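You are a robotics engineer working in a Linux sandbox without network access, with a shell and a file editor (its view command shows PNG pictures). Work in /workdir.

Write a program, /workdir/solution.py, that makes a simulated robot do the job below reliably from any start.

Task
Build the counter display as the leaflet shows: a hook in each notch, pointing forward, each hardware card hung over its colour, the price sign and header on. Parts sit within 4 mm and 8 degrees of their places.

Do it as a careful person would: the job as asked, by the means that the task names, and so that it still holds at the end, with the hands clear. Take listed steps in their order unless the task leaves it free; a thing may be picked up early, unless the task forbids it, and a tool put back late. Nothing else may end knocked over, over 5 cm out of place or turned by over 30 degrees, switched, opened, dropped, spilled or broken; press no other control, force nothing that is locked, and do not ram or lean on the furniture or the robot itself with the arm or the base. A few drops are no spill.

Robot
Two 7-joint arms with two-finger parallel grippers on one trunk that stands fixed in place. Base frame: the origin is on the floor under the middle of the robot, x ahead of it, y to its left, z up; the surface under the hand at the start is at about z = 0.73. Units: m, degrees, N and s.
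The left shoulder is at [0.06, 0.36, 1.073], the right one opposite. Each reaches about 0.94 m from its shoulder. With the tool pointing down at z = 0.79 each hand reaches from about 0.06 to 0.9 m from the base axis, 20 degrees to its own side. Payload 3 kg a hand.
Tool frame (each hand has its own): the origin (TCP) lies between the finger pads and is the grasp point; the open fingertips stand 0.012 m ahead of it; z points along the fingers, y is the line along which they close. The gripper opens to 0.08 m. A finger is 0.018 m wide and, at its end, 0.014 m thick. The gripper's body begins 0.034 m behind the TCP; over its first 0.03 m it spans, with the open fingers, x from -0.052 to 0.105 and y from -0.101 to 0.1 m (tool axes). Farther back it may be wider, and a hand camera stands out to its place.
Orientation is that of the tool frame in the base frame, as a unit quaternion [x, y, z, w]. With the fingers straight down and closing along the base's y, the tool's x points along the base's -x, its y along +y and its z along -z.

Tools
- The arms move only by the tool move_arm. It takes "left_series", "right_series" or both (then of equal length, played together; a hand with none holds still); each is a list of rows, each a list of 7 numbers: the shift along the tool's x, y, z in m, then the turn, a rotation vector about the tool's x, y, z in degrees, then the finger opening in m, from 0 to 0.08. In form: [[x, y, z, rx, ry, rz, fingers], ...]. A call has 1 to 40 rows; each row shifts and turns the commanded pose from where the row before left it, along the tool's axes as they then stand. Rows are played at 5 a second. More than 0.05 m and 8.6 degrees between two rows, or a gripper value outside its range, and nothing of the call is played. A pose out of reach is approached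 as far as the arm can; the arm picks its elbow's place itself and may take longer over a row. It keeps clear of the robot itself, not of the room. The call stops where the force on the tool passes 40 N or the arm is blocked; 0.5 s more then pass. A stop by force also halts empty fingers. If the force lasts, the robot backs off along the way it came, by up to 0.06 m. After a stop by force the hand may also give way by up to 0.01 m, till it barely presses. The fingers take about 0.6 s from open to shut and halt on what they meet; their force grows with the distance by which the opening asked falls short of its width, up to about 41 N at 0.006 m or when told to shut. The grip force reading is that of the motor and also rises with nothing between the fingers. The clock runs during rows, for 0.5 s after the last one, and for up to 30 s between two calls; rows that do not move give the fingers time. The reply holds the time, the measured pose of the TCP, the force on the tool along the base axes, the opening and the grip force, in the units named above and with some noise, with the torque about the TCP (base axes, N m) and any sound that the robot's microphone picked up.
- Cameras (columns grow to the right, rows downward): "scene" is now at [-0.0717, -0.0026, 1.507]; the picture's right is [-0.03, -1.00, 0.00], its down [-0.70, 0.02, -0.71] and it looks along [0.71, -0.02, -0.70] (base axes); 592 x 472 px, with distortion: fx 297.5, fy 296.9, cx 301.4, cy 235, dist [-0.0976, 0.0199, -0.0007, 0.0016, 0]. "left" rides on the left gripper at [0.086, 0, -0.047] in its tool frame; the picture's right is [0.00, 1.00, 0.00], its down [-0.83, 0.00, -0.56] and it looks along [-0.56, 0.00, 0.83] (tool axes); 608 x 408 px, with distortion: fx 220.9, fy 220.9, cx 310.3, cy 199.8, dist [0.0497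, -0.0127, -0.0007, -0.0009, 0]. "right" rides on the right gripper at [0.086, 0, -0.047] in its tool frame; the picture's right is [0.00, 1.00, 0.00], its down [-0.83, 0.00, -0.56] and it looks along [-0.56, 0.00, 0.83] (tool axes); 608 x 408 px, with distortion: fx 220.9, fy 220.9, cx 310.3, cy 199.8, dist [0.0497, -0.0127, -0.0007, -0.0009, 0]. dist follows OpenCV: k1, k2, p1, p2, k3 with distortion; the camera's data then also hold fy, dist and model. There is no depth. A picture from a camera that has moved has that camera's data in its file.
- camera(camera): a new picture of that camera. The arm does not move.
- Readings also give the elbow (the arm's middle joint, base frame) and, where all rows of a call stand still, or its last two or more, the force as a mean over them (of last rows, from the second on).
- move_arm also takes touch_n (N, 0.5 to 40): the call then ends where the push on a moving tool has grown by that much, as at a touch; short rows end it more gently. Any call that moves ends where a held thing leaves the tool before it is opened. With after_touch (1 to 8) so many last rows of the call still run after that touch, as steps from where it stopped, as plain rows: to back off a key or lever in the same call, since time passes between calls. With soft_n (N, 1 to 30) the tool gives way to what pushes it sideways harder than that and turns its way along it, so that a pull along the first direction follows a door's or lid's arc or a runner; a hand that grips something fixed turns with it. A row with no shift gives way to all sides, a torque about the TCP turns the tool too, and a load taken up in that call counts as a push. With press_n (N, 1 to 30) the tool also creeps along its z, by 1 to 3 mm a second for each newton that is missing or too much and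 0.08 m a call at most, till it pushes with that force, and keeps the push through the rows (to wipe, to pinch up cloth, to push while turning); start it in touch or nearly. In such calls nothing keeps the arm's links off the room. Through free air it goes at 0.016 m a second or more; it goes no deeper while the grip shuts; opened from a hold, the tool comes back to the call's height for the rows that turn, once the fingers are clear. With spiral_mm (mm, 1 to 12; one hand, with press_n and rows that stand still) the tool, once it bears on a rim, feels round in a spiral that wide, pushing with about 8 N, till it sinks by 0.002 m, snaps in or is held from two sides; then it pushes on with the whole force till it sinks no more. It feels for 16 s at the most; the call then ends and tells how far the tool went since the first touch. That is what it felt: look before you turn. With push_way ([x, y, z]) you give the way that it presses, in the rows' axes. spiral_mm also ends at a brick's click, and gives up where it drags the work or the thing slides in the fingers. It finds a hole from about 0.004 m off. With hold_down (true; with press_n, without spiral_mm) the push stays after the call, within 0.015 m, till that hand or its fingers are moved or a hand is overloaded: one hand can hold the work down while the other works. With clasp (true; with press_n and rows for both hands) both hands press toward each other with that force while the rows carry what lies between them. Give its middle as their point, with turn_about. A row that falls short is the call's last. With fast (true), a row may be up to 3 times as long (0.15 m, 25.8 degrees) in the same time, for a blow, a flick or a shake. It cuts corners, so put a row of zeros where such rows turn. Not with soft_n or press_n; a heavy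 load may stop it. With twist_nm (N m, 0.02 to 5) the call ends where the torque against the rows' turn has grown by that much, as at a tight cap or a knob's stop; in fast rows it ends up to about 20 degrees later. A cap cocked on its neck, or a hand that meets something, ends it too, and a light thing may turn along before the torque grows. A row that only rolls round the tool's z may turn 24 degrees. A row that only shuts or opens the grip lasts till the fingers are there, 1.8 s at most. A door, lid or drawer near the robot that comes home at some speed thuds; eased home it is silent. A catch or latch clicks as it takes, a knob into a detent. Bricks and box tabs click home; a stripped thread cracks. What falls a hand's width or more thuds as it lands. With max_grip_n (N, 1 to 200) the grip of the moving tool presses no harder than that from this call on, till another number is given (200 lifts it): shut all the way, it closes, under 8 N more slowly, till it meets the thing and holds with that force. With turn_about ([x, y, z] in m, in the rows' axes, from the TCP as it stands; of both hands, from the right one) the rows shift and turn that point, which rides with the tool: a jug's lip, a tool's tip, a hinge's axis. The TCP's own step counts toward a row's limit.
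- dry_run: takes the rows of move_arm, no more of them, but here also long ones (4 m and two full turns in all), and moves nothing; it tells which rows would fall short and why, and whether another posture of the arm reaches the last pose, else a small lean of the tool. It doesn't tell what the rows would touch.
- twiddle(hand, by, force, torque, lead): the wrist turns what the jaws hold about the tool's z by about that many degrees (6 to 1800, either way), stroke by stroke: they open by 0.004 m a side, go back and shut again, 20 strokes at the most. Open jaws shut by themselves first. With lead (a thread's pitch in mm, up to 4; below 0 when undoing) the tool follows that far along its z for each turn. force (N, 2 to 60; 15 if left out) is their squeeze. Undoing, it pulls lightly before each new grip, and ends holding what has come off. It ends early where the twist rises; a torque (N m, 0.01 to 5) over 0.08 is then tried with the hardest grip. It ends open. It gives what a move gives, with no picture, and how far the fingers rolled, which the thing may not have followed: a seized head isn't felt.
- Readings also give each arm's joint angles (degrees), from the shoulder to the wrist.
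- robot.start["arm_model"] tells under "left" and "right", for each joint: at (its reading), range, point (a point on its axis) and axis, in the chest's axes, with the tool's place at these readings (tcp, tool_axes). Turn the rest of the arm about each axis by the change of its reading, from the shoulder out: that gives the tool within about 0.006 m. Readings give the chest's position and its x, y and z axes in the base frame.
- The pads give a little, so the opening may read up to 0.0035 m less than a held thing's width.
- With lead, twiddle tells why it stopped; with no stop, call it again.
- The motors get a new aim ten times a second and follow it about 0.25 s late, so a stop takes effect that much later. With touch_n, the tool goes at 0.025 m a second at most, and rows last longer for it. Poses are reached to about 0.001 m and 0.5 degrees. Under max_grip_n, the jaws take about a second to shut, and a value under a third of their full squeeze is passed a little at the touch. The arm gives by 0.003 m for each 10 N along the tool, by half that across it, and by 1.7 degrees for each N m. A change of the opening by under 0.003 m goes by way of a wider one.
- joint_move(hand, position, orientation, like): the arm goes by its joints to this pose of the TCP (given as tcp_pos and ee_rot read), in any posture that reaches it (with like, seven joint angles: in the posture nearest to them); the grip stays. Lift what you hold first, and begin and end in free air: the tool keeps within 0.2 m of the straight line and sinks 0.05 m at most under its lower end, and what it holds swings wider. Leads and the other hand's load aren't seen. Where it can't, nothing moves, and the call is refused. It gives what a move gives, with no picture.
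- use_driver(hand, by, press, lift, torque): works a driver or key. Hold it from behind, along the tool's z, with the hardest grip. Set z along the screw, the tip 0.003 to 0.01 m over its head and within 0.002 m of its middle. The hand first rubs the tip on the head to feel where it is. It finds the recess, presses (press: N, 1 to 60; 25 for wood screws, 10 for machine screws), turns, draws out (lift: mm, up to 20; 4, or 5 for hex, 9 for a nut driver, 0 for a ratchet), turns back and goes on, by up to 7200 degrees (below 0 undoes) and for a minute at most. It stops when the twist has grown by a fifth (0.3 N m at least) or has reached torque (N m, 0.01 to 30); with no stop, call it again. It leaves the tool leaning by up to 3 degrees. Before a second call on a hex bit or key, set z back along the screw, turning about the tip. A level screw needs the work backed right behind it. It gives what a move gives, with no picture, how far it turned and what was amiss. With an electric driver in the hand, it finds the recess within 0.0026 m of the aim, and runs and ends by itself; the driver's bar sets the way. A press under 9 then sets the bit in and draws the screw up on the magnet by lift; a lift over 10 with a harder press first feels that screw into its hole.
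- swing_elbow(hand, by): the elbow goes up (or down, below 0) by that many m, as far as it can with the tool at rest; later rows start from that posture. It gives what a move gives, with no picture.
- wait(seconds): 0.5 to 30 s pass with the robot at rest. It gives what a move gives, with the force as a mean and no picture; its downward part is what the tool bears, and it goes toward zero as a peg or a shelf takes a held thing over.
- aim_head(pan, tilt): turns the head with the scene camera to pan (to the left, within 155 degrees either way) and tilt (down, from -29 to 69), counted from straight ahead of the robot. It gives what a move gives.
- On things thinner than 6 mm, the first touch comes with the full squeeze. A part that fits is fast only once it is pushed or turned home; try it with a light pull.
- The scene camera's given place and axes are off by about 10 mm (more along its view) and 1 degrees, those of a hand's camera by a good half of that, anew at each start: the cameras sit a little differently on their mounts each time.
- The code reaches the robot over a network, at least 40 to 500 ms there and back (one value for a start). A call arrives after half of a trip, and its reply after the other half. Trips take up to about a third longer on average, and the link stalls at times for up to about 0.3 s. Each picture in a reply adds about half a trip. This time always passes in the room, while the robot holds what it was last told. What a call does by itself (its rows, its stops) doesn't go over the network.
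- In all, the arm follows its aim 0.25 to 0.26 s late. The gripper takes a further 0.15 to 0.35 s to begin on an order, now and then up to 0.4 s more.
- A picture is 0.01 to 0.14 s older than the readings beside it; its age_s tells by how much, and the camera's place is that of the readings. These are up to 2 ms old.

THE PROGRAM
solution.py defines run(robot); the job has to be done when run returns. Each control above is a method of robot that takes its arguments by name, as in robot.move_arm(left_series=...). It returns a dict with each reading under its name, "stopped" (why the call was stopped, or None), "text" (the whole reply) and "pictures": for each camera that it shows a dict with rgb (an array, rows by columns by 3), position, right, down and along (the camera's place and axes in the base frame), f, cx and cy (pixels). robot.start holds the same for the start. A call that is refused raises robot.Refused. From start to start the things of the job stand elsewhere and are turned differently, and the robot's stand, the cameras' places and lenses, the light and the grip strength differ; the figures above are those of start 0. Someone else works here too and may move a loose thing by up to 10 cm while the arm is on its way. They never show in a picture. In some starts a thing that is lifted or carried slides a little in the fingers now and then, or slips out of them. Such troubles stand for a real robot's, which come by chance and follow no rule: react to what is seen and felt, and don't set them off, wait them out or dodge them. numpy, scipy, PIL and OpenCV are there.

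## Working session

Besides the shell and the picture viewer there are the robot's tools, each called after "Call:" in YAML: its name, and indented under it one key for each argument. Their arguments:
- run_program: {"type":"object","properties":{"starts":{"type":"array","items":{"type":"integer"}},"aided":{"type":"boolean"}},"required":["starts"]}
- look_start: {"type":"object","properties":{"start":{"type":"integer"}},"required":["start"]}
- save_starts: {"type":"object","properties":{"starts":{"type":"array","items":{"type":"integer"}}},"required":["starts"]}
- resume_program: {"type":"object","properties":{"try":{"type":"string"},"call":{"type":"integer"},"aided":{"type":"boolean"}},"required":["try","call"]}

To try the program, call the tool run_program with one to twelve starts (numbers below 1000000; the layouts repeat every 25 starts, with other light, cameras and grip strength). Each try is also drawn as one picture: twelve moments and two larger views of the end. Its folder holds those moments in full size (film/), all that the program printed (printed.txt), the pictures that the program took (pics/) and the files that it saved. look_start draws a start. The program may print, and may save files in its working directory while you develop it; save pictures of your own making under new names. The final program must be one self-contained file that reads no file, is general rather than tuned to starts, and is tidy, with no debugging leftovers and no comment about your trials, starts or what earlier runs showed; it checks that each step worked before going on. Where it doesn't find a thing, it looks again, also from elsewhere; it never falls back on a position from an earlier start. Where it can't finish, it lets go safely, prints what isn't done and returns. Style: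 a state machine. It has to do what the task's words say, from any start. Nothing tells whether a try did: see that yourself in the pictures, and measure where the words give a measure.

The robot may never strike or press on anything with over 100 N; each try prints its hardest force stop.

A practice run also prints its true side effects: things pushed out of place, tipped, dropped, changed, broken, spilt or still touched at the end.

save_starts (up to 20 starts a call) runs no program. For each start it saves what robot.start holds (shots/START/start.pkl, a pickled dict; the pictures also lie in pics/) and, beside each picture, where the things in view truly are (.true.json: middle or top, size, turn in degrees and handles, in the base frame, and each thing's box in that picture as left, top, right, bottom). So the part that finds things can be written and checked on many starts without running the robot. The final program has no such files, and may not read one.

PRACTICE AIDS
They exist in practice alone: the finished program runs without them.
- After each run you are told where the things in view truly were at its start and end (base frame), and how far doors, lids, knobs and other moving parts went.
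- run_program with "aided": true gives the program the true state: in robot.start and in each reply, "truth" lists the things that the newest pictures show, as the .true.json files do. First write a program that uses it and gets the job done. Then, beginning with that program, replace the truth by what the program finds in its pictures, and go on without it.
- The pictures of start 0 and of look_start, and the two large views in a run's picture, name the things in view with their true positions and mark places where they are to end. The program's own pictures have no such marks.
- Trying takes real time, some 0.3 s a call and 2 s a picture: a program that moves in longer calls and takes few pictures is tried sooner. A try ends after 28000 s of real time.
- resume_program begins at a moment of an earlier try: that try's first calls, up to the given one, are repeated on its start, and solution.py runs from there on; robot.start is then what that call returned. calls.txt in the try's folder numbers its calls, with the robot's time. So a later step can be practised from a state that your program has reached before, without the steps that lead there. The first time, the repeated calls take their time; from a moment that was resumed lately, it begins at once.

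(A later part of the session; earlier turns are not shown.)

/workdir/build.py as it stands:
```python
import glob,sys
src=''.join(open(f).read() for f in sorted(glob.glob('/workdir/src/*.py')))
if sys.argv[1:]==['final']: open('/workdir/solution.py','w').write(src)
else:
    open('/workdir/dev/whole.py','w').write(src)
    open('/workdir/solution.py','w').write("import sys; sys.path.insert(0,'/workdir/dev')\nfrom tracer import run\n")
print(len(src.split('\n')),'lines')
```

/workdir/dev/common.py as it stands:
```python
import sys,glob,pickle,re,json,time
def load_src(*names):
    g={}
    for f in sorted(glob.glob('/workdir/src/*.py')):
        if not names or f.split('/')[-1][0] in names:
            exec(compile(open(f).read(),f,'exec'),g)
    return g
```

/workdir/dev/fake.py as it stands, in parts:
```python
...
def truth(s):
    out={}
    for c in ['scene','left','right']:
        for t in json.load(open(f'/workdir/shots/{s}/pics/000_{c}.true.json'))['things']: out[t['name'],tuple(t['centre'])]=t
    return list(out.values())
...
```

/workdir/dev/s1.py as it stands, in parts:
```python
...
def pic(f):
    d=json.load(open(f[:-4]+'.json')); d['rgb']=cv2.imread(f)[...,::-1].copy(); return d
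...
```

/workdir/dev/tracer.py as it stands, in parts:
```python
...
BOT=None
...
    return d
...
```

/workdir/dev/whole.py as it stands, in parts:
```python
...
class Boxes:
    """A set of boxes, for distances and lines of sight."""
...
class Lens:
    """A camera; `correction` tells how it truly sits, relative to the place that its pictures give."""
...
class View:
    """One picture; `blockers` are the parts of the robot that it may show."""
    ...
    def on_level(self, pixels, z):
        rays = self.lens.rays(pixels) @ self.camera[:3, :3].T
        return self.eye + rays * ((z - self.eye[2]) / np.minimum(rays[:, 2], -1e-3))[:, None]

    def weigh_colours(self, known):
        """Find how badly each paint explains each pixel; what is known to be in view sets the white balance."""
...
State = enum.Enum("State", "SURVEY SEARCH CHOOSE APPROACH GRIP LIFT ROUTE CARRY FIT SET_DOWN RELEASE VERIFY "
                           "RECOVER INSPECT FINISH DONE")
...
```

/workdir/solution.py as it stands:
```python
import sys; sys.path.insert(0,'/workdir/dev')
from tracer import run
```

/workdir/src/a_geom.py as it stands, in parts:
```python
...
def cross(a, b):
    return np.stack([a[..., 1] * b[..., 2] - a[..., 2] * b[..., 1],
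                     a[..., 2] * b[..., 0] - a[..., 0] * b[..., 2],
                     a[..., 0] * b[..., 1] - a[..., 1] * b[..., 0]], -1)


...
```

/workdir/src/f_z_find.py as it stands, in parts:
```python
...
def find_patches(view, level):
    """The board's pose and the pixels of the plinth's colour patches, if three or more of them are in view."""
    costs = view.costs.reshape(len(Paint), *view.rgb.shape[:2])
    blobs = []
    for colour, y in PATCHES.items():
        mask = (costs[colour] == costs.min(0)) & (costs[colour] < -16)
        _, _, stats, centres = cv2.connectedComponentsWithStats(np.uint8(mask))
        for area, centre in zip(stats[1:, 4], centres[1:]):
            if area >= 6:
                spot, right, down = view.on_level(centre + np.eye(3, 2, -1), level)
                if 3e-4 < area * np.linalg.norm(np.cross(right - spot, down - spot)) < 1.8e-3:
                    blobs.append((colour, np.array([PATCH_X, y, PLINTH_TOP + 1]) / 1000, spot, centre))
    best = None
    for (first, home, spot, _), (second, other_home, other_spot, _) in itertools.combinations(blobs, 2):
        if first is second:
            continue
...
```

```bash
cd /workdir && cat dev/tracer.py dev/s1.py dev/f1.py dev/data.py; ls runs/010_start10 runs/010_start10/pics | head -50; ls shots/0 shots/0/pics
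```

```text
"""Dev wrapper: logs states, fits and truth; dumps cases and checkpoints."""
import os
for k in ('OMP_NUM_THREADS','OPENBLAS_NUM_THREADS'): os.environ[k]='1'
import sys,time,pickle,re,gzip,traceback,resource,shutil
import whole as W
from whole import *
cv2.setNumThreads(1)
np.set_printoptions(precision=1,suppress=True,linewidth=200)
U=np.array([1000]*3+[57.3]*3)
class Bot:
    def __init__(s,robot): s.r=robot; s.start=robot.start; s.Refused=robot.Refused; s.calls=0; s.pics=0; s.truth=None; s.t=0; s.out=open('moves.txt','w')
    def __getattr__(s,name):
        if name.startswith('__'): raise AttributeError(name)
        def call(**k):
            s.calls+=1
            try: r=getattr(s.r,name)(**k)
            except s.Refused as e:
                print('   REFUSED',s.calls,name,str(e)[:120],file=s.out,flush=True); raise
            if name=='camera':
                s.pics+=1; s.truth=r.get('truth'); s.last=s.calls
                for c,p in r['pictures'].items(): p['tag']=(s.calls,c)
            else:
                s.t=r['t']; h=k.get('hand') or ('left' if 'left_series' in k else 'right')
                snd=[l for l in r['text'].split('\n') if 'heard' in l.lower()]
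                rows=k.get(h+'_series')
                print(s.calls,'t%.0f'%s.t,name,h,len(rows) if rows else '',np.array(r[h+'_tcp_pos'])*1000,'F',r[h+'_ft_force'],r[h+'_ft_torque'],'w %.1f'%(1000*r[h+'_grip_width']),(r['stopped'] or '')[:70],snd or '',file=s.out,flush=True)
                if snd or r['stopped'] and 'touch' not in r['stopped']: print('   ! call',s.calls,name,(r['stopped'] or '')[:100],snd,flush=True)
            return r
        return call
BOT=None
_view=View.__init__
def view_init(s,picture,*a,**k): _view(s,picture,*a,**k); s.tag=picture.get('tag')
View.__init__=view_init
def view_state(s): return dict(png=cv2.imencode('.png',s.rgb,[cv2.IMWRITE_PNG_COMPRESSION,1])[1] if KEEP else None,given=s.given,lens=s.lens,blockers=s.blockers,tag=s.tag,dir=getattr(s,'dir',os.getcwd()),balance=getattr(s,'balance',None))
KEEP=False
class Saver(pickle.Pickler):
    def persistent_id(s,o):
        if isinstance(o,Bot): return ('bot',)
        if isinstance(o,Kind) and o.name!='leaflet': return ('kind',o.name)
        if isinstance(o,Shape):
            for n,sh in SHAPES.items():
                if sh is o: return ('shape',n)
            return ('card',int(o.opaque.paints[0]))
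        if isinstance(o,View): return ('view',view_state(o))
        if isinstance(o,np.ndarray) and o.dtype==np.float32 and o.ndim==3 and o.size>1e5: return ('grid',)
        if isinstance(o,dict) and 'pictures' in o: return ('dict',{k:v for k,v in o.items() if k!='pictures'})
KINDS={k.name:k for k in (POST,PRICE,CROSSBAR,HEADER,HOOK,CARD)}
SHAPES={**{n:k.shape for n,k in KINDS.items()},'plinth':PLINTH,'leaflet':LEAFLET}
import functools
cards=functools.cache(lambda c:card_shape(Paint(c)))
def picture_of(st):
    import glob
    f=glob.glob('%s/pics/%03d_%s.png'%(st['dir'],*st['tag'])) or glob.glob('%s/pics/*%d_%s.png'%(st['dir'],*st['tag']))
    return cv2.imread(f[0])[...,::-1]
class Loader(pickle.Unpickler):
    bot=None
    def persistent_load(s,p):
        if p[0]=='bot': return s.bot
        if p[0]=='kind': return KINDS[p[1]]
        if p[0]=='shape': return SHAPES[p[1]]
        if p[0]=='card': return cards(p[1])
        if p[0]=='grid': return None
        if p[0]=='dict': return p[1]
        st=p[1]; v=View.__new__(View); v.rgb=np.ascontiguousarray(picture_of(st)); v.given,v.lens,v.blockers,v.tag,v.dir=st['given'],st['lens'],st['blockers'],st['tag'],st['dir']
        v.tone=cv2.GaussianBlur((np.float32(v.rgb)/255)**1.6,(0,0),0.5); v.costs=None; s.views.append(v); return v
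def load(path,bot=None):
    L=Loader(gzip.open(path,'rb')); L.bot=bot; L.views=[]; d=L.load(); b=d['b']
    for l in b.eyes.lenses.values():
        px=np.stack(np.meshgrid(np.arange(0,l.width,2),np.arange(0,l.height,2)),-1)+0.5
        l.grid=np.ascontiguousarray(l.rays(px).T.reshape(3,*px.shape[:2]),np.float32)
    for v in L.views: v.weigh_colours(b.world.drawn())
    return d
def save(name,**d):
    with gzip.open(name,'wb',1) as f: Saver(f).dump(dict(b=B,truth=BOT.truth,**d))
def truth_of(part,truth):
    c=[t for t in truth or [] if all(w in t['name'] for w in part.name.split())]
    if not c or part.pose is None: return ''
    t=min(c,key=lambda t:np.linalg.norm(np.array(t['centre'])-part.middle))
    return 'err %s (yaw %s tilt %s)'%((part.middle-t['centre'])*1000,t['yaw'],t['tilt'])
def where(w,part): return 'lost' if part.pose is None else str((apply(inv(w.board),part.middle)*1000).round().astype(int))
def lean(T):
    z=T[:3,2]; return 'tilt %.0f az %.0f cam %+.1f'%(np.degrees(np.arccos(-z[2])),np.degrees(np.arctan2(z[1],z[0])),T[2,0])
def wrap(cls,name,after,before=None):
    f=getattr(cls,name)
    def g(s,*a,**k):
        pre=before and before(s,*a,**k); r=f(s,*a,**k); after(s,r,pre,*a,**k); return r
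    g.__name__=name; setattr(cls,name,g)
def stats(F,g,held=False): return 'none' if not g else 'trust %.1f g/a %.1f a %.0f e %.2f/%.0f d %.1f'%(F.trust(g,held),g.gain/max(g.area,1),g.area,g.edge_support/max(g.edge_length,1),g.edge_length,1000*g.doubt(F.shape.corners))
def install():
    def pre_follow(F,*poses):
        if len(F.sights)<=3: save('case%04d_follow_%s.pk'%(BOT.calls,F.part.name.replace(' ','_')),part=F.part,views=[s.view for s in F.sights],poses=poses)
    def post_follow(F,g,pre,*poses):
        if not g: print('    follow',F.part.name,'not in sight'); return
        T=F.part.pose; F.part.pose=g.pose; m=F.part.miss(poses[0])
        if len(F.sights)<=3 or F.trust(g)<1 or m[0]>0.0015: print('    follow #%d'%BOT.calls,F.part.name,stats(F,g),'moved %.1f %.1f'%(m[0]*1000,m[1]),truth_of(F.part,BOT.truth),flush=True)
        F.part.pose=T
    wrap(Finder,'follow',post_follow,pre_follow)
    def pre_hand(F,tool,width): save('case%04d_hand_%s.pk'%(BOT.calls,F.part.name.replace(' ','_')),part=F.part,views=[s.view for s in F.sights],tool=tool,width=width)
    def post_hand(F,g,pre,tool,width):
        T=F.part.pose; F.part.pose=g.pose
        print('    hand #%d'%BOT.calls,stats(F,g,True),'slid',untwist(inv(tool)@g.pose@inv(T)@tool)*U,truth_of(F.part,BOT.truth),flush=True); F.part.pose=T
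    wrap(Finder,'in_hand',post_hand,pre_hand)
    def post_search(F,g,pre,seeds):
        T=F.part.pose; F.part.pose=g and g.pose
        if not g or F.trust(g)<1.2 or B.surveys>1 or B.leg: print('    search',F.part.name,len(F.sights),'views',stats(F,g),where(F.world,F.part),truth_of(F.part,BOT.truth),flush=True)
        F.part.pose=T
    wrap(Finder,'search',post_search)
    wrap(Eyes,'check_seat',lambda E,T,pre,arm,place:print('    seat',untwist(inv(E.world.board@place.home)@T)*U,flush=True))
    def state(name):
        f=getattr(Builder,name)
        def g(b):
            save('state%04d_%s.pk'%(BOT.calls,name),state=name)
            if name not in('choose','lift','release','route','grip'): print('  %s #%d t=%.0f'%(name,BOT.calls,BOT.t),flush=True)
            r=f(b); w=b.world
            if name=='survey': print('  board',w.board[:3,3]*1000,'; '.join(p.name+where(w,p) for p in w.parts),flush=True)
            if name in('choose','route') and r in(State.APPROACH,State.CARRY):
                l=b.leg; d=l.destination; key=(d.place,tuple(d.pose[:2,3].round(3)))
                if name=='choose' or key!=b._key:
                    print('%s %s %s%s w%.0f%s %s (%s) -> %s (%s) real %.0f cpu %.0f'%('LEG' if name=='choose' else '  RE-ROUTE',b.place.name+':',l.part.name,where(w,l.part),l.grip.widths[0]*1000,'' if l.grip.firm[0] else '~' if np.allclose(l.grip.takes,l.grip.poses) else '~~',l.arm.side,lean(l.part.pose@l.grip.takes[0]),d.place.name if d.place else (apply(inv(w.board)@d.pose,l.part.shape.middle)*1000).round(),lean(d.pose@l.grip.poses[0]),time.time()-T0,time.process_time()),flush=True)
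                b._key=key
            if name=='verify' and b.leg.destination.place and b.part.pose is not None:
                H=w.board@b.leg.destination.place.home; print('    placed',untwist(inv(H@pose(b.part.shape.middle))@b.part.like(H)@pose(b.part.shape.middle))*U,flush=True)
            return r
        g.__name__=name; setattr(Builder,name,g)
    for s in State:
        if s is not State.DONE: state(s.name.lower())
    _feel=Arm.feel
    def feel(a,*targets,**k):
        r=_feel(a,*targets,**k)
        if r: print('    touch #%d short'%BOT.calls,(a.pose[:3,3]-targets[-1][:3,3])*1000,'F',a.force,np.array(a.reading('ft_torque'))*100,flush=True)
        return r
    Arm.feel=feel
def run(robot):
    global BOT,B,T0
    T0=time.time(); BOT=Bot(robot); install(); shutil.copy(W.__file__,'whole_used.py'); state=State.SURVEY
    if os.path.exists('/workdir/dev/resume.txt') and robot.start['t']>0:
        d=load(open('/workdir/dev/resume.txt').read().strip(),BOT); B=d['b']; state=State[d['state'].upper()]
    else: B=Builder(BOT)
    try: B.run(state)
    finally:
        print('end t=%.0f real %.0f cpu %.0f mem %.0f calls %d pics %d troubles %d'%(BOT.t,time.time()-T0,time.process_time(),resource.getrusage(0).ru_maxrss/1024,BOT.calls,BOT.pics,B.troubles))
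from data import *
def pic(f):
    d=json.load(open(f[:-4]+'.json')); d['rgb']=cv2.imread(f)[...,::-1].copy(); return d
if __name__=='__main__':
  ims=[]
  for f in ['runs/010_start10/pics/004_scene.png','runs/010_start19/pics/004_scene.png','runs/010_start10/pics/014_left.png']:
    p=pic(f); v=View(p,Lens(p)); v.weigh_colours(Boxes()); B=shift(.725,-.03 if '10/' in f else -.13,.74)
    c=v.project(apply(B,(0.05,0,0.017)))[0]; costs=v.costs.reshape(len(Paint),*v.rgb.shape[:2])
    lab=np.array([PALETTE.get(Paint(k),((0,0,0),)*2)[1] for k in range(len(Paint))],np.uint8)[costs.argmin(0)]
    for im in (v.rgb,lab): ims.append(cv2.resize(cv2.getRectSubPix(im[...,::-1].copy(),(160,100),tuple(c.round()+.5)),None,fx=4,fy=4,interpolation=cv2.INTER_NEAREST))
    for col,y in PATCHES.items():
        u,w=v.project(apply(B,(0.055,y/1000,0.017)))[0].round().astype(int); sub=costs[col,w-6:w+7,u-7:u+8]; print(f[-20:],col.name,sub.min(),(sub<-16).sum(),(sub<0).sum())
  mont(ims,2,'v/a.png')
from data import *
U=np.array([1000]*3+[57.3]*3)
def calibrate(n):
    tw,V,lenses=load_set(n); w=World(); B=tw.board; sc=V[0]; V=V[1:]
    sc.weigh_colours(Boxes()); f=find_patches(sc,0.757)
    s='scene %s'%(None if not f else (len(f[1]),(untwist(inv(B)@f[0])*U)[[0,1,5]].round()),)
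    w.board=f[0] if f else B; obs=[]; cnt=''
    for v in V:
        v.weigh_colours(w.drawn()); f=find_patches(v,0.757); cnt+=str(len(f[1]) if f else 0)
        if f: obs+=[(v,p,c) for p,c in f[1]]
    w.board=align_patches(w.board,obs); s+=' %s BA %s'%(cnt,(untwist(inv(B)@w.board)*U)[[0,1,2,5]].round(1))
    g=Guess(PLINTH,w.board,spread_of(5,(0.01,0.01,1))); adjust([g],V,Boxes(),lenses=[lenses['left'],lenses['right']]); w.board=g.pose
    s+=' edges %s sup %.2f'%((untwist(inv(B)@w.board)*U)[[0,1,2,5]].round(1),g.edge_support/g.edge_length)
    for v in V: v.weigh_colours(w.drawn())
    return tw,w,V,lenses,s
if __name__=='__main__':
    out={}
    for n in NUMS:
        t=time.time(); tw,w,V,lenses,s=calibrate(n); print(n,s,'%.1fs'%(time.time()-t),flush=True); out[n]=(w.board,{h:l.correction for h,l in lenses.items()})
    pickle.dump(out,open('/workdir/dev/cal.pkl','wb'))
from fake import *
from viz import *
import os
SETS=sorted(glob.glob('/workdir/runs/00[89]_start*'),key=lambda p:int(p.split('start')[1]))
def run_of(n): return [p for p in glob.glob('/workdir/runs/*_start%d'%n) if os.path.exists(p+'/log.pkl')][0] if isinstance(n,int) else '/workdir/runs/'+n
def tool_of(l,h): return pose(l['r'][h+'_tcp_pos'],Rotation.from_quat(l['r'][h+'_ee_rot']).as_matrix())
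def load_set(n):
    L=pickle.load(open(run_of(n)+'/log.pkl','rb')); lenses={}; V=[]
    for l in L:
        h=l['hand']
        if h not in lenses: lenses[h]=Lens(l['pic'])
        v=View(l['pic'],lenses[h],Boxes() if h=='scene' else finger_boxes(l['r'][h+'_grip_width']).carried(tool_of(l,h))); v.tag=l['tag']; v.hand=h; v.log=l; V.append(v)
    k=int(run_of(n).split('start')[1])%25
    w=World(); load_truth(w,truth(k)); return w,V,lenses
NUMS=[int(p.split('start')[1]) for p in SETS]
runs/010_start10:
calls.txt
film
film.png
moves.txt
pics
printed.txt
solution.py
state0000_survey.pk
state0025_recover.pk
state0026_survey.pk
state0050_recover.pk
state0051_survey.pk
state0075_recover.pk
state0076_survey.pk
state0100_recover.pk
state0101_survey.pk
state0125_recover.pk
state0126_survey.pk
state0150_recover.pk
state0151_survey.pk
state0175_recover.pk
state0176_survey.pk
state0200_recover.pk
state0201_survey.pk
state0225_recover.pk
state0226_survey.pk
state0250_recover.pk
state0251_survey.pk
state0275_recover.pk
state0276_survey.pk
state0300_recover.pk
state0301_survey.pk
state0325_recover.pk
state0326_survey.pk
state0350_recover.pk
state0351_survey.pk
state0375_recover.pk
state0376_survey.pk
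state0400_recover.pk
state0401_survey.pk
state0425_recover.pk
state0426_survey.pk
state0450_recover.pk
state0451_survey.pk
state0475_recover.pk
state0476_survey.pk
state0500_recover.pk
state0501_survey.pk
state0525_recover.pk
shots/0:
pics
start.pkl

shots/0/pics:
000_left.json
000_left.png
000_left.true.json
000_right.json
000_right.png
000_right.true.json
000_scene.json
000_scene.png
000_scene.true.json
```

```bash
cd /workdir && export OMP_NUM_THREADS=1 && cat dev/fake.py dev/viz.py && cat > dev/s2.py <<'E'
from data import *
np.set_printoptions(precision=1,suppress=True,linewidth=200)
for n in range(0,28):
    st=pickle.load(open('/workdir/shots/%d/start.pkl'%n,'rb')); p=st['pictures']['scene']
    v=View(p,Lens(p)); v.weigh_colours(Boxes()); f=find_patches(v,0.757)
    print(n,None if not f else (f[0][:3,3]*1000,len(f[1])))
    if n<3:
        costs=v.costs.reshape(len(Paint),*v.rgb.shape[:2])
        for colour,y in PATCHES.items():
            mask=(costs[colour]==costs.min(0))&(costs[colour]<-16)
            _,_,stats,centres=cv2.connectedComponentsWithStats(np.uint8(mask))
            for area,centre in zip(stats[1:,4],centres[1:]):
                if area>=6:
                    spot,right,down=v.on_level(centre+np.eye(3,2,-1),0.757)
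                    print('   ',colour.name,area,spot*1000,area*np.linalg.norm(np.cross(right-spot,down-spot))*1e4)
E
cd dev && python s2.py; head -30 ../runs/010_start10/calls.txt; ls ../runs/010_start10/pics | head -30; df -h /workdir | tail -1
```

```text
from common import *
import json,numpy as np
G=load_src(); globals().update(G)
np.set_printoptions(precision=3,suppress=True,linewidth=160)
class Fake:
    class Refused(Exception): pass
    def __init__(s,n): s.start=pickle.load(open(f'/workdir/shots/{n}/start.pkl','rb'))
def truth(s):
    out={}
    for c in ['scene','left','right']:
        for t in json.load(open(f'/workdir/shots/{s}/pics/000_{c}.true.json'))['things']: out[t['name'],tuple(t['centre'])]=t
    return list(out.values())
def truth_pose(t):
    n,c,yaw=t['name'],np.array(t['centre']),t['yaw']; T=pose(c)@turn(Z,yaw+90)
    if 'hook' in n:
        if t['tilt']>60: T=pose(c)@turn(Z,yaw+90)@turn(X,90)
        return T@pose(-HOOK.shape.middle*[1,0,1])
    if 'card' in n: return T@turn(Y,-90) if t['tilt']>45 else T
    k={'display post':POST,'price sign':PRICE,'display crossbar':CROSSBAR,'header sign':HEADER}[n]
    return T@pose(-k.shape.middle)
def load_truth(world,tr):
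    used=set()
    for t in tr:
        if t['name']=='counter display board': world.board=shift(t['centre'][0],t['centre'][1],0.74)
        for p in world.parts:
            if p not in used and all(w in t['name'] for w in p.name.split()):
                p.pose=truth_pose(t); used.add(p); break
def lean(T):
    z=T[:3,2]; return 'tilt %.0f az %.0f cam_z %+.2f'%(np.degrees(np.arccos(-z[2])),np.degrees(np.arctan2(z[1],z[0])),T[2,0])
def show(leg):
    if not leg: return 'NONE'
    s='%s w%.0f sc %.2f | '%(leg.arm.side,leg.width*1000,leg.score)+str((leg.grip[:3,3]*1000).round().astype(int))
    if leg.source: s+=' from '+lean(leg.source.pose@leg.grip)+' '+str(np.degrees(leg.fetch[1]).round().astype(int))
    s+=' to '+leg.destination.kind+str(leg.destination.pose[:3,3])+lean(leg.destination.pose@leg.grip)+' '+str(np.degrees(leg.bring[1]).round().astype(int))
    return s+('\n      then '+show(leg.sequel) if leg.sequel else '')
def sites(kind,T,way): return [Site(T@t,way,'place') for t in kind.twins]
import cv2,numpy as np
def overlay(view,items,scale=3,crop=None,rot=True,blockers=None,Boxes=None):
    im=cv2.resize(view.rgb[...,::-1],None,fx=scale,fy=scale,interpolation=cv2.INTER_CUBIC)
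    im=(255*(im/255.)**0.75).astype(np.uint8)
    allp=[]
    for sh,T in items:
        p,t=view.seen_edges(sh,T,blockers if blockers is not None else type(view.blockers)())
        if not len(p): continue
        uv=(view.project(p)[0]+0.5)*scale-0.5; allp.append(uv)
        for u,v in uv: cv2.circle(im,(int(round(u*16)),int(round(v*16))),14,(255,0,255),-1,cv2.LINE_AA,4)
    if crop is not None:
        if isinstance(crop,tuple) and len(crop)==3:
            c=(view.project(np.array([crop[0]],float))[0][0]+0.5)*scale; w,h=crop[1:]
        else:
            w,h=crop; c=np.concatenate(allp).mean(0) if allp else np.array(im.shape[1::-1])/2
        im=cv2.getRectSubPix(im,(w,h),(float(round(c[0]))-0.5*(1-w%2),float(round(c[1]))-0.5*(1-h%2)))
    return np.ascontiguousarray(im[::-1,::-1]) if rot else im
def mont(ims,cols,out):
    H=max(i.shape[0] for i in ims);W=max(i.shape[1] for i in ims)
    ims=[np.pad(i,((0,H-i.shape[0]+2),(0,W-i.shape[1]+2),(0,0))) for i in ims]
    while len(ims)%cols: ims.append(np.zeros_like(ims[0]))
    cv2.imwrite(out,np.vstack([np.hstack(ims[i:i+cols]) for i in range(0,len(ims),cols)]))
def ortho(view,x,y,z,res=0.0005):
    xs=np.arange(x[1],x[0],-res);ys=np.arange(y[1],y[0],-res)
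    P=np.stack([*np.meshgrid(xs,ys,indexing='ij'),np.full((len(xs),len(ys)),z)],-1)
    uv,ok=view.project(P)
    return cv2.remap(view.rgb[...,::-1].copy(),uv.astype(np.float32),None,cv2.INTER_CUBIC)*ok[...,None].astype(np.uint8)
0 None
    YELLOW 72 [413.2 113.6 757. ] 7.349943645229837
    YELLOW 6 [398.9 191.  757. ] 0.5985482613478695
    YELLOW 6 [399.9 177.8 757. ] 0.5986099963033054
    YELLOW 78 [ 17.1 566.4 757. ] 3.300348080190428
    BLUE 1758 [ 205.2 -298.4  757. ] 117.17167531764926
1 None
    YELLOW 25 [413.  100.1 757. ] 3.0856133736386906
    YELLOW 13 [409.6  17.5 757. ] 1.5895786231406013
    YELLOW 119 [ -3.3 598.4 757. ] 4.6252777902088305
    BLUE 1404 [ 214.3 -379.4  757. ] 117.73093727827826
2 None
    YELLOW 19 [415.2 111.1 757. ] 1.5243735681511088
    YELLOW 10 [400.9  34.2 757. ] 0.777932324095881
    BLUE 1877 [ 213.5 -360.   757. ] 104.25162033334769
3 None
4 None
5 None
6 None
7 None
8 None
9 None
10 None
11 None
12 None
13 None
14 None
15 None
16 None
17 None
18 None
19 None
20 None
21 None
22 None
23 None
24 None
25 None
26 None
27 None
1 1.4 s joint_move
2 3.4 s joint_move
3 4.6 s aim_head
4 4.7 s camera
5 6.0 s aim_head
6 6.1 s camera
7 7.5 s aim_head
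8 7.6 s camera
9 9.2 s aim_head
10 9.3 s camera
11 10.7 s aim_head
12 10.8 s camera
13 14.7 s joint_move
14 14.8 s camera
15 16.2 s joint_move
16 16.2 s camera
17 17.9 s joint_move
18 18.0 s camera
19 22.0 s joint_move
20 25.8 s joint_move
21 25.9 s camera
22 27.3 s joint_move
23 27.4 s camera
24 29.0 s joint_move
25 29.1 s camera
26 31.6 s move_arm
27 35.4 s joint_move
28 36.7 s aim_head
29 36.8 s camera
30 38.0 s aim_head
000_left.json
000_left.png
000_right.json
000_right.png
000_scene.json
000_scene.png
004_scene.json
004_scene.png
006_scene.json
006_scene.png
008_scene.json
008_scene.png
010_scene.json
010_scene.png
012_scene.json
012_scene.png
014_left.json
014_left.png
017_left.json
017_left.png
019_left.json
019_left.png
023_right.json
023_right.png
026_right.json
026_right.png
028_right.json
028_right.png
033_scene.json
033_scene.png
/dev/vda        252G  2.8G   79G   4% /
```

```bash
cd /workdir && export OMP_NUM_THREADS=1 && python - <<'E'
import re
p='src/f_z_find.py'; s=open(p).read()
s=s.replace('''    costs = view.costs.reshape(len(Paint), *view.rgb.shape[:2])
    blobs = []
    for colour, y in PATCHES.items():
        mask = (costs[colour] == costs.min(0)) & (costs[colour] < -16)
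        _, _, stats, centres = cv2.connectedComponentsWithStats(np.uint8(mask))
''','''    blobs = []
    for colour, y in PATCHES.items():
        mask = (view.costs[colour] == view.least_costs) & (view.least_costs < -16)
        _, _, stats, centres = cv2.connectedComponentsWithStats(np.uint8(mask).reshape(view.rgb.shape[:2]))
''')
open(p,'w').write(s)
E
cat > dev/s2.py <<'E'
from data import *
np.set_printoptions(precision=1,suppress=True,linewidth=200)
from s1 import pic
for n in range(0,28):
    st=pickle.load(open('/workdir/shots/%d/start.pkl'%n,'rb')); p=st['pictures']['scene']
    v=View(p,Lens(p)); v.weigh_colours(Boxes()); f=find_patches(v,0.757)
    b=[t for t in truth(n) if 'board' in t['name']][0]['centre']
    print(n,None if not f else ((f[0][:3,3]-b)*1000,len(f[1])))
for r in (10,19):
  for f in sorted(glob.glob('/workdir/runs/010_start%d/pics/0[012]*.png'%r)):
    p=pic(f); v=View(p,Lens(p)); v.weigh_colours(Boxes()); g=find_patches(v,0.757); print(f[-22:],None if not g else (g[0][:3,3]*1000,len(g[1])))
E
cd dev && python s2.py; python f1.py
```

```text
0 (array([-14.4,  24.3,  -6. ]), 4)
1 (array([  3.2, -10.9,  -6. ]), 4)
2 (array([ 1.7,  4.5, -6. ]), 3)
3 (array([-28.7,  -6.9,  -6. ]), 4)
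4 (array([-3.5, 22.4, -6. ]), 4)
5 (array([ -7. , -13.3,  -6. ]), 4)
6 None
7 None
8 (array([20. , 16.2, -6. ]), 4)
9 (array([-0.3, 26.2, -6. ]), 4)
10 (array([-22.2,  21.3,  -6. ]), 4)
11 (array([ 4.7,  6.1, -6. ]), 4)
12 (array([ 1.1, 16.1, -6. ]), 4)
13 (array([ 18.6, -10.5,  -6. ]), 3)
14 (array([-25.2,  14.1,  -6. ]), 4)
15 (array([  6.9, -14.2,  -6. ]), 4)
16 (array([-2. , 12.2, -6. ]), 4)
17 (array([-26.5,  10.1,  -6. ]), 4)
18 (array([29.5,  7.6, -6. ]), 4)
19 (array([-18.2,  13.8,  -6. ]), 4)
20 (array([-28.4, -11.1,  -6. ]), 4)
21 (array([29.4,  2.1, -6. ]), 3)
22 (array([-4. ,  0.1, -6. ]), 4)
23 (array([ 5.4, 31.5, -6. ]), 4)
24 (array([-5.2, -2.2, -6. ]), 4)
25 (array([ 1.7,  2.6, -6. ]), 4)
26 (array([-6.3, 15.5, -6. ]), 4)
27 (array([-35.2,  -5.9,  -6. ]), 4)
rt10/pics/000_left.png (array([723. , -27.5, 740. ]), 4)
t10/pics/000_right.png (array([719.5, -31.4, 740. ]), 4)
t10/pics/000_scene.png (array([702.8,  -8.7, 740. ]), 4)
t10/pics/004_scene.png (array([705.7,  -4.1, 740. ]), 4)
t10/pics/006_scene.png (array([697.4,  -3.6, 740. ]), 4)
t10/pics/008_scene.png (array([695.6, -17. , 740. ]), 4)
t10/pics/010_scene.png (array([721.5,   5.7, 740. ]), 4)
t10/pics/012_scene.png (array([717.4,  -8.4, 740. ]), 4)
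rt10/pics/014_left.png (array([726.5, -28. , 740. ]), 4)
rt10/pics/017_left.png (array([724. , -28.6, 740. ]), 4)
rt10/pics/019_left.png (array([728.9, -28.4, 740. ]), 4)
t10/pics/023_right.png (array([732.4, -34.1, 740. ]), 4)
t10/pics/026_right.png (array([731.1, -34.7, 740. ]), 4)
t10/pics/028_right.png (array([732.6, -34. , 740. ]), 4)
rt19/pics/000_left.png (array([ 714.8, -124.6,  740. ]), 4)
t19/pics/000_right.png (array([ 723.2, -128.8,  740. ]), 4)
t19/pics/000_scene.png (array([ 706.7, -116.4,  740. ]), 4)
t19/pics/005_scene.png (array([ 705.9, -119.2,  740. ]), 4)
t19/pics/007_scene.png (array([ 701.4, -118.1,  740. ]), 4)
t19/pics/009_scene.png (array([ 701.9, -126.3,  740. ]), 4)
t19/pics/011_scene.png (array([ 712.8, -111.6,  740. ]), 4)
t19/pics/013_scene.png (array([ 710.7, -119.8,  740. ]), 4)
rt19/pics/015_left.png (array([ 728.2, -133. ,  740. ]), 4)
rt19/pics/018_left.png (array([ 728.3, -133.9,  740. ]), 4)
rt19/pics/020_left.png (array([ 727.2, -132.8,  740. ]), 4)
t19/pics/024_right.png (array([ 726. , -132.8,  740. ]), 4)
t19/pics/027_right.png (array([ 725.2, -132.5,  740. ]), 4)
t19/pics/029_right.png (array([ 726.1, -134.2,  740. ]), 4)
25 scene (4, array([ 1., -0., -2.])) 44344434434440444444 BA [ 0.9 -0.7 -2.8 -0.1] edges [ 0.5 -1.   0.4 -0.1] sup 0.61 4.0s
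26 scene (4, array([-5., 16.,  0.])) 44344404434440444444 BA [ 0.4 -0.8 -3.1 -0.1] edges [ 0.  -0.9  0.2 -0.1] sup 0.64 4.2s
27 scene (4, array([-35.,  -6.,   0.])) 34344304434440443444 BA [ 0.8 -0.5 -2.5 -0. ] edges [ 0.4 -0.6  0.1 -0. ] sup 0.56 3.6s
28 scene (4, array([18., -9.,  2.])) 44344404434440444444 BA [ 0.8 -0.6 -2.8 -0. ] edges [ 0.6 -0.9  0.  -0.1] sup 0.63 3.5s
29 scene (4, array([ -4., -14.,   0.])) 44344434434440444444 BA [-0.   0.7 -2.1 -0.1] edges [-0.   0.3  0.3 -0.1] sup 0.63 3.4s
30 scene (3, array([-5., -3., -0.])) 34344404434440444444 BA [ 0.3 -0.2 -2.2 -0.1] edges [-0.1 -0.4  0.5 -0.1] sup 0.58 3.6s
31 scene (4, array([29.,  3.,  1.])) 44344404434443444444 BA [-0.2 -0.3 -2.1 -0.2] edges [-0.3 -0.6  0.4 -0.2] sup 0.53 4.2s
33 scene (4, array([-8., -3.,  1.])) 44344404434440444444 BA [ 0.8  0.4 -3.1 -0. ] edges [ 0.4  0.2  0.3 -0. ] sup 0.61 4.5s
35 scene (4, array([ 1.,  5., -0.])) 44344404434440444444 BA [-0.2 -0.3 -1.9 -0.2] edges [-0.5 -0.3  1.3 -0.2] sup 0.64 4.1s
36 scene (4, array([10., -0.,  1.])) 44344404434440444444 BA [-0.2  0.4 -2.2 -0.1] edges [-0.7 -0.1  1.2 -0.2] sup 0.59 4.0s
38 scene (3, array([16., 15.,  2.])) 44344304434440444444 BA [ 0.4  0.8 -2.1  0. ] edges [ 0.3  0.2  0.9 -0. ] sup 0.61 3.8s
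41 scene (4, array([ 12., -14.,  -0.])) 44344404434440444444 BA [ 1.  -1.1 -2.7 -0.1] edges [ 0.6 -1.2  0.  -0.1] sup 0.59 4.1s
44 scene (4, array([-29.,   9.,  -1.])) 44344404434440444444 BA [ 0.3  0.7 -1.9 -0.1] edges [ 0.2  0.3  0.9 -0.1] sup 0.60 4.3s
46 scene (4, array([20., 11., -2.])) 44344404434440444444 BA [ 1.6 -0.2 -3.   0. ] edges [ 1.4 -0.6  0.   0. ] sup 0.62 4.3s
48 scene (4, array([-4.,  2., -0.])) 44344404434440444444 BA [ 0.4 -0.1 -2.6  0. ] edges [ 0.2 -0.4 -0.1 -0. ] sup 0.59 4.2s
```

```bash
cd /workdir && python - <<'E'
p='dev/tracer.py'; s=open(p).read()
s=s.replace("for c,p in r['pictures'].items(): p['tag']=(s.calls,c)","""for c,p in r['pictures'].items():
                    p['tag']=(s.calls,c); cv2.imwrite('img/%04d_%s.png'%p['tag'],np.ascontiguousarray(p['rgb'][...,2::-1]),[cv2.IMWRITE_PNG_COMPRESSION,1])""")
s=s.replace("s.out=open('moves.txt','w')","s.out=open('moves.txt','w'); os.makedirs('img',exist_ok=True)")
s=s.replace("""    import glob
    f=glob.glob('%s/pics/%03d_%s.png'%(st['dir'],*st['tag'])) or glob.glob('%s/pics/*%d_%s.png'%(st['dir'],*st['tag']))
    return cv2.imread(f[0])[...,::-1]""","""    return cv2.imread('%s/img/%04d_%s.png'%(st['dir'],*st['tag']))[...,::-1]""")
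s=s.replace("""            save('state%04d_%s.pk'%(BOT.calls,name),state=name)
""","""            save('state%04d_%s.pk'%(BOT.calls,name),state=name)
            if b.troubles>=OPT['troubles'] or os.path.exists('/workdir/dev/STOP') or time.time()-T0>OPT['seconds']: print('ABORT'); return State.DONE
""")
s=s.replace("BOT=None\n","BOT=None\nimport json\nOPT=json.load(open('/workdir/dev/opts.json'))\n",1)
open(p,'w').write(s)
open('dev/opts.json','w').write('{"troubles":5,"seconds":2400}')
E
rm -rf runs/010_start1*/state*.pk; python build.py
```

```text
2392 lines
```

Call:
run_program:
  starts: [10,19]
  aided: true

```text
start 10: the program ran to its end; ended at 1771 s after 1090 calls; force stops 0; side effects: none; picture: runs/011_start10/film.png
truly, at the start (base frame, m): display post middle [0.825, 0.21, 0.835], turned -90.0 degrees; display post middle [0.825, 0.29, 0.835], turned -90.0 degrees; display crossbar middle [0.665, -0.03, 0.76], turned -90.0 degrees; display hook middle [0.666, 0.464, 0.742], turned 151.0 degrees; display hook middle [0.815, 0.34, 0.752], turned -105.0 degrees; display hook middle [0.637, 0.279, 0.752], turned -15.0 degrees; display hook middle [0.568, 0.265, 0.752], turned 151.0 degrees; red hardware card middle [0.646, -0.408, 0.747], turned 115.0 degrees; yellow hardware card middle [0.879, -0.166, 0.747], turned -176.0 degrees; blue hardware card middle [0.766, -0.36, 0.747], turned 171.0 degrees; green hardware card middle [0.568, -0.221, 0.747], turned -164.0 degrees; price sign middle [0.625, -0.33, 0.761], turned -90.0 degrees; header sign middle [0.606, -0.001, 0.773], turned -95.0 degrees; counter display board middle [0.725, -0.03, 0.746], turned -90.0 degrees; display plinth middle [0.787, -0.03, 0.766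], turned -90.0 degrees
truly, at the end (base frame, m): display post middle [0.81, -0.18, 0.851], turned -90.0 degrees; display post middle [0.81, 0.12, 0.851], turned -90.0 degrees; display crossbar middle [0.81, -0.031, 0.918], turned -90.0 degrees; display hook middle [0.78, 0.003, 0.916], turned -90.0 degrees; display hook middle [0.78, 0.071, 0.916], turned -90.0 degrees; display hook middle [0.78, -0.065, 0.916], turned -90.0 degrees; display hook middle [0.78, -0.134, 0.917], turned -89.0 degrees; red hardware card middle [0.78, 0.071, 0.871], turned 91.0 degrees; yellow hardware card middle [0.783, 0.003, 0.871], turned 91.0 degrees; blue hardware card middle [0.766, -0.36, 0.747], turned 171.0 degrees; green hardware card middle [0.568, -0.221, 0.747], turned -164.0 degrees; price sign middle [0.748, -0.031, 0.777], turned -90.0 degrees; header sign middle [0.606, -0.001, 0.773], turned -95.0 degrees
 38]; red cardlost; yellow cardlost; blue card[  41 -331    8]; green card[-157 -192    8]; hook[ 55 101 177]; hook[ 55 -35 177]; hook[  55 -104  178]; hook[ 55  34 177]
  search #995 t=1616
  survey #995 t=1616
    follow #1027 hook trust 0.6 g/a 4.4 a 4965 e 0.47/1490 d 0.5 moved 0.1 0.4 err [ 0.3 -1.4  1.3] (yaw -90.0 tilt 4)
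    follow #1027 hook trust 0.7 g/a 3.6 a 4914 e 0.47/1428 d 0.5 moved 0.3 1.8 err [ 0.1 -1.4  2. ] (yaw -89.0 tilt 2)
    follow #1027 hook trust 0.9 g/a 4.4 a 6871 e 0.51/1697 d 0.5 moved 0.4 0.9 err [ 0.3 -0.8  0.9] (yaw -90.0 tilt 4)
    search red card 14 views none lost 
    search yellow card 14 views none lost 
  board [725.2 -31.5 740.7] crossbar[ 84  -1 179]; header[-120   29   34]; post[  85 -151  113]; post[ 84 150 112]; price sign[23 -1 38]; red cardlost; yellow cardlost; blue card[  41 -330    8]; green card[-157 -192    8]; hook[ 55 101 177]; hook[ 55 -35 177]; hook[  55 -104  178]; hook[ 55  34 176]
  survey #1027 t=1667
    follow #1058 hook trust 0.8 g/a 3.9 a 5731 e 0.49/1554 d 0.5 moved 0.3 0.8 err [ 0.4 -1.5  2. ] (yaw -89.0 tilt 2)
    search red card 14 views none lost 
    search yellow card 14 views none lost 
  board [725.2 -31.5 740.7] crossbar[ 84  -1 179]; header[-120   29   33]; post[  85 -151  112]; post[ 84 150 112]; price sign[22 -1 37]; red cardlost; yellow cardlost; blue card[  41 -331    9]; green card[-157 -192    8]; hook[ 55 101 177]; hook[ 55 -35 177]; hook[  55 -104  178]; hook[ 55  33 177]
  survey #1058 t=1718
    follow #1090 hook trust 0.7 g/a 4.2 a 4424 e 0.48/1310 d 0.5 moved 0.6 1.1 err [ 0.4 -1.4  0.6] (yaw -90.0 tilt 4)
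    follow #1090 hook trust 0.9 g/a 4.2 a 6277 e 0.51/1507 d 0.5 moved 0.7 0.7 err [ 0.4 -1.2  1.7] (yaw -90.0 tilt 4)
    follow #1090 hook trust 0.9 g/a 3.6 a 4797 e 0.51/1455 d 0.5 moved 0.4 0.9 err [ 0.7 -1.3  1.8] (yaw -89.0 tilt 2)
    follow #1090 hook trust 0.9 g/a 4.1 a 5645 e 0.51/1521 d 0.5 moved 0.4 1.1 err [ 0.2 -1.   1. ] (yaw -90.0 tilt 4)
    search red card 14 views none lost 
    search yellow card 14 views none lost 
  board [725.2 -31.5 740.7] crossbar[ 84  -1 179]; header[-120   29   33]; post[  85 -151  112]; post[ 84 150 112]; price sign[23 -1 37]; red cardlost; yellow cardlost; blue card[  42 -331    8]; green card[-157 -192    8]; hook[ 55 101 176]; hook[ 55 -35 177]; hook[  56 -104  178]; hook[ 55  34 176]
ABORT
Not done: red card, yellow card, blue card, green card, header
end t=1771 real 2401 cpu 252 mem 910 calls 1090 pics 338 troubles 3

start 19: the program ran to its end; ended at 1115 s after 617 calls; force stops 0; side effects: none; picture: runs/011_start19/film.png
truly, at the start (base frame, m): display post middle [0.825, 0.11, 0.835], turned -90.0 degrees; display post middle [0.825, 0.19, 0.835], turned -90.0 degrees; display crossbar middle [0.703, -0.16, 0.756], turned -89.0 degrees; display hook middle [0.593, 0.14, 0.752], turned -75.0 degrees; display hook middle [0.927, 0.208, 0.746], turned 94.0 degrees; display hook middle [0.745, 0.119, 0.752], turned -7.0 degrees; display hook middle [0.75, 0.265, 0.752], turned 5.0 degrees; red hardware card middle [0.6, -0.341, 0.747], turned 106.0 degrees; yellow hardware card middle [0.592, -0.476, 0.747], turned -143.0 degrees; blue hardware card middle [0.536, -0.362, 0.743], turned -162.0 degrees; green hardware card middle [0.738, -0.549, 0.747], turned -107.0 degrees; price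 sign middle [0.625, -0.43, 0.761], turned -90.0 degrees; header sign middle [0.6, -0.13, 0.773], turned -90.0 degrees; counter display board middle [0.725, -0.13, 0.746], turned -90.0 degrees; display plinth middle [0.787, -0.13, 0.766], turned -90.0 degrees
truly, at the end (base frame, m): display post middle [0.81, -0.28, 0.851], turned -90.0 degrees; display post middle [0.81, 0.02, 0.851], turned -90.0 degrees; display crossbar middle [0.81, -0.13, 0.918], turned 90.0 degrees; display hook middle [0.781, -0.233, 0.917], turned -89.0 degrees; display hook middle [0.781, -0.028, 0.917], turned -90.0 degrees; display hook middle [0.781, -0.164, 0.917], turned -90.0 degrees; display hook middle [0.781, -0.096, 0.917], turned -90.0 degrees; red hardware card middle [0.78, -0.028, 0.871], turned 90.0 degrees; yellow hardware card middle [0.592, -0.476, 0.747], turned -143.0 degrees; blue hardware card middle [0.536, -0.361, 0.742], turned -164.0 degrees; green hardware card middle [0.738, -0.549, 0.747], turned -107.0 degrees; price sign middle [0.748, -0.131, 0.777], turned -90.0 degrees; header sign middle [0.6, -0.13, 0.773], turned -90.0 degrees; display plinth middle [0.787, -0.13, 0.766], turned -90.0 degrees; counter display board middle [0.725, -0.13, 0.746], turned -90.0 degrees; counter display leaflet middle [1.041, -0.055, 0.863], turned -84.0 degrees
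nd #566 trust 0.2 g/a 3.2 a 3009 e 0.42/428 d 1.0 slid [-2.7  0.1  0.7  0.1  0.  -0.6] err [ 0.9 -1.5  0.6] (yaw -89.0 tilt 1)
  carry #566 t=1030
    hand #568 trust 0.2 g/a 3.1 a 3019 e 0.42/426 d 1.0 slid [ 1.3  0.2 -0.9  0.  -0.2 -0. ] err [ 1.  -1.2  0. ] (yaw -90.0 tilt 1)
  fit #568 t=1032
    seat [ 0.6 -0.1  1.1 -0.1 -0.   0. ]
    hand #573 trust 0.1 g/a 3.3 a 3006 e 0.41/420 d 1.0 slid [-0.3 -0.1  0.3  0.3 -0.4  0.3] err [ 1.  -0.9  0.9] (yaw -90.0 tilt 1)
    seat [ 0.6 -0.2  1.  -0.3  0.   0. ]
  verify #579 t=1050
    follow #580 hook trust 0.7 g/a 4.3 a 1115 e 0.51/286 d 3.7 moved 1.5 1.0 err [ 0.9 -0.8  1.5] (yaw -90.0 tilt 0)
    placed [ 0.9  0.1  2.4 -0.9  0.1 -0.8]
LEG red card: red card[-125 -214    7] w46 right (tilt 15 az -163 cam -0.3) -> red card (tilt 75 az -1 cam +1.0) real 1431 cpu 145
  approach #580 t=1050
    follow #585 red card trust 2.3 g/a 3.7 a 12830 e 0.65/879 d 0.7 moved 3.1 0.5 err [ 0.4 -0.6  0.9] (yaw 106.0 tilt 90)
LEG red card: red card[-125 -211    8] w46 right (tilt 15 az -164 cam -0.3) -> red card (tilt 75 az -1 cam +1.0) real 1443 cpu 145
  approach #585 t=1062
    follow #587 red card trust 2.3 g/a 3.7 a 12490 e 0.65/867 d 0.7 moved 0.1 0.0 err [ 0.4 -0.6  1. ] (yaw 106.0 tilt 90)
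    follow #589 red card trust 2.2 g/a 3.7 a 32707 e 0.63/2007 d 0.5 moved 0.2 0.0 err [ 0.3 -0.6  1.2] (yaw 106.0 tilt 90)
    hand #595 trust 1.2 g/a 2.8 a 33299 e 0.47/1546 d 0.7 slid [ 0.1  0.2 -0.7 -0.8 -0.3  0.1] err [ 0.9 -0.5  1.3] (yaw 106.0 tilt 90)
  carry #595 t=1076
    hand #599 trust 0.6 g/a 3.1 a 35364 e 0.37/1612 d 0.7 slid [ 2.8  0.   1.3 -0.2 -0.1 -0. ] err [ 0.8 -0.2  3.3] (yaw 89.0 tilt 1)
  carry #599 t=1084
    hand #601 trust 0.6 g/a 3.6 a 34361 e 0.38/1575 d 0.7 slid [-0.7 -0.1  1.2 -0.2  0.  -0. ] err [ 0.2 -0.4  2.2] (yaw 90.0 tilt 1)
  fit #601 t=1086
    seat [ 0.6 -0.1  1.8 -0.3  0.1 -1.4]
    hand #606 trust 0.4 g/a 3.3 a 35082 e 0.34/1603 d 0.7 slid [ 0.4 -0.3 -1.3 -0.2 -0.   0. ] err [ 0.6 -0.3  2.7] (yaw 90.0 tilt 0)
    seat [ 0.5  0.3  1.8 -0.1  0.  -1.4]
  verify #612 t=1107
    follow #613 red card trust -1.0 g/a 2.5 a 12168 e 0.39/856 d 0.8 moved 0.7 2.6 err [ 0.1 -0.8  3.9] (yaw 90.0 tilt 2)
    follow #617 red card trust -1.0 g/a 2.3 a 12657 e 0.35/1255 d 0.7 moved 0.6 1.9 err [ 0.5 -0.5  4.1] (yaw 90.0 tilt 2)
verify: the red card is not where it was let go
ABORT
Not done: red card, yellow card, blue card, green card, header
end t=1114 real 1515 cpu 148 mem 925 calls 617 pics 159 troubles 5
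```

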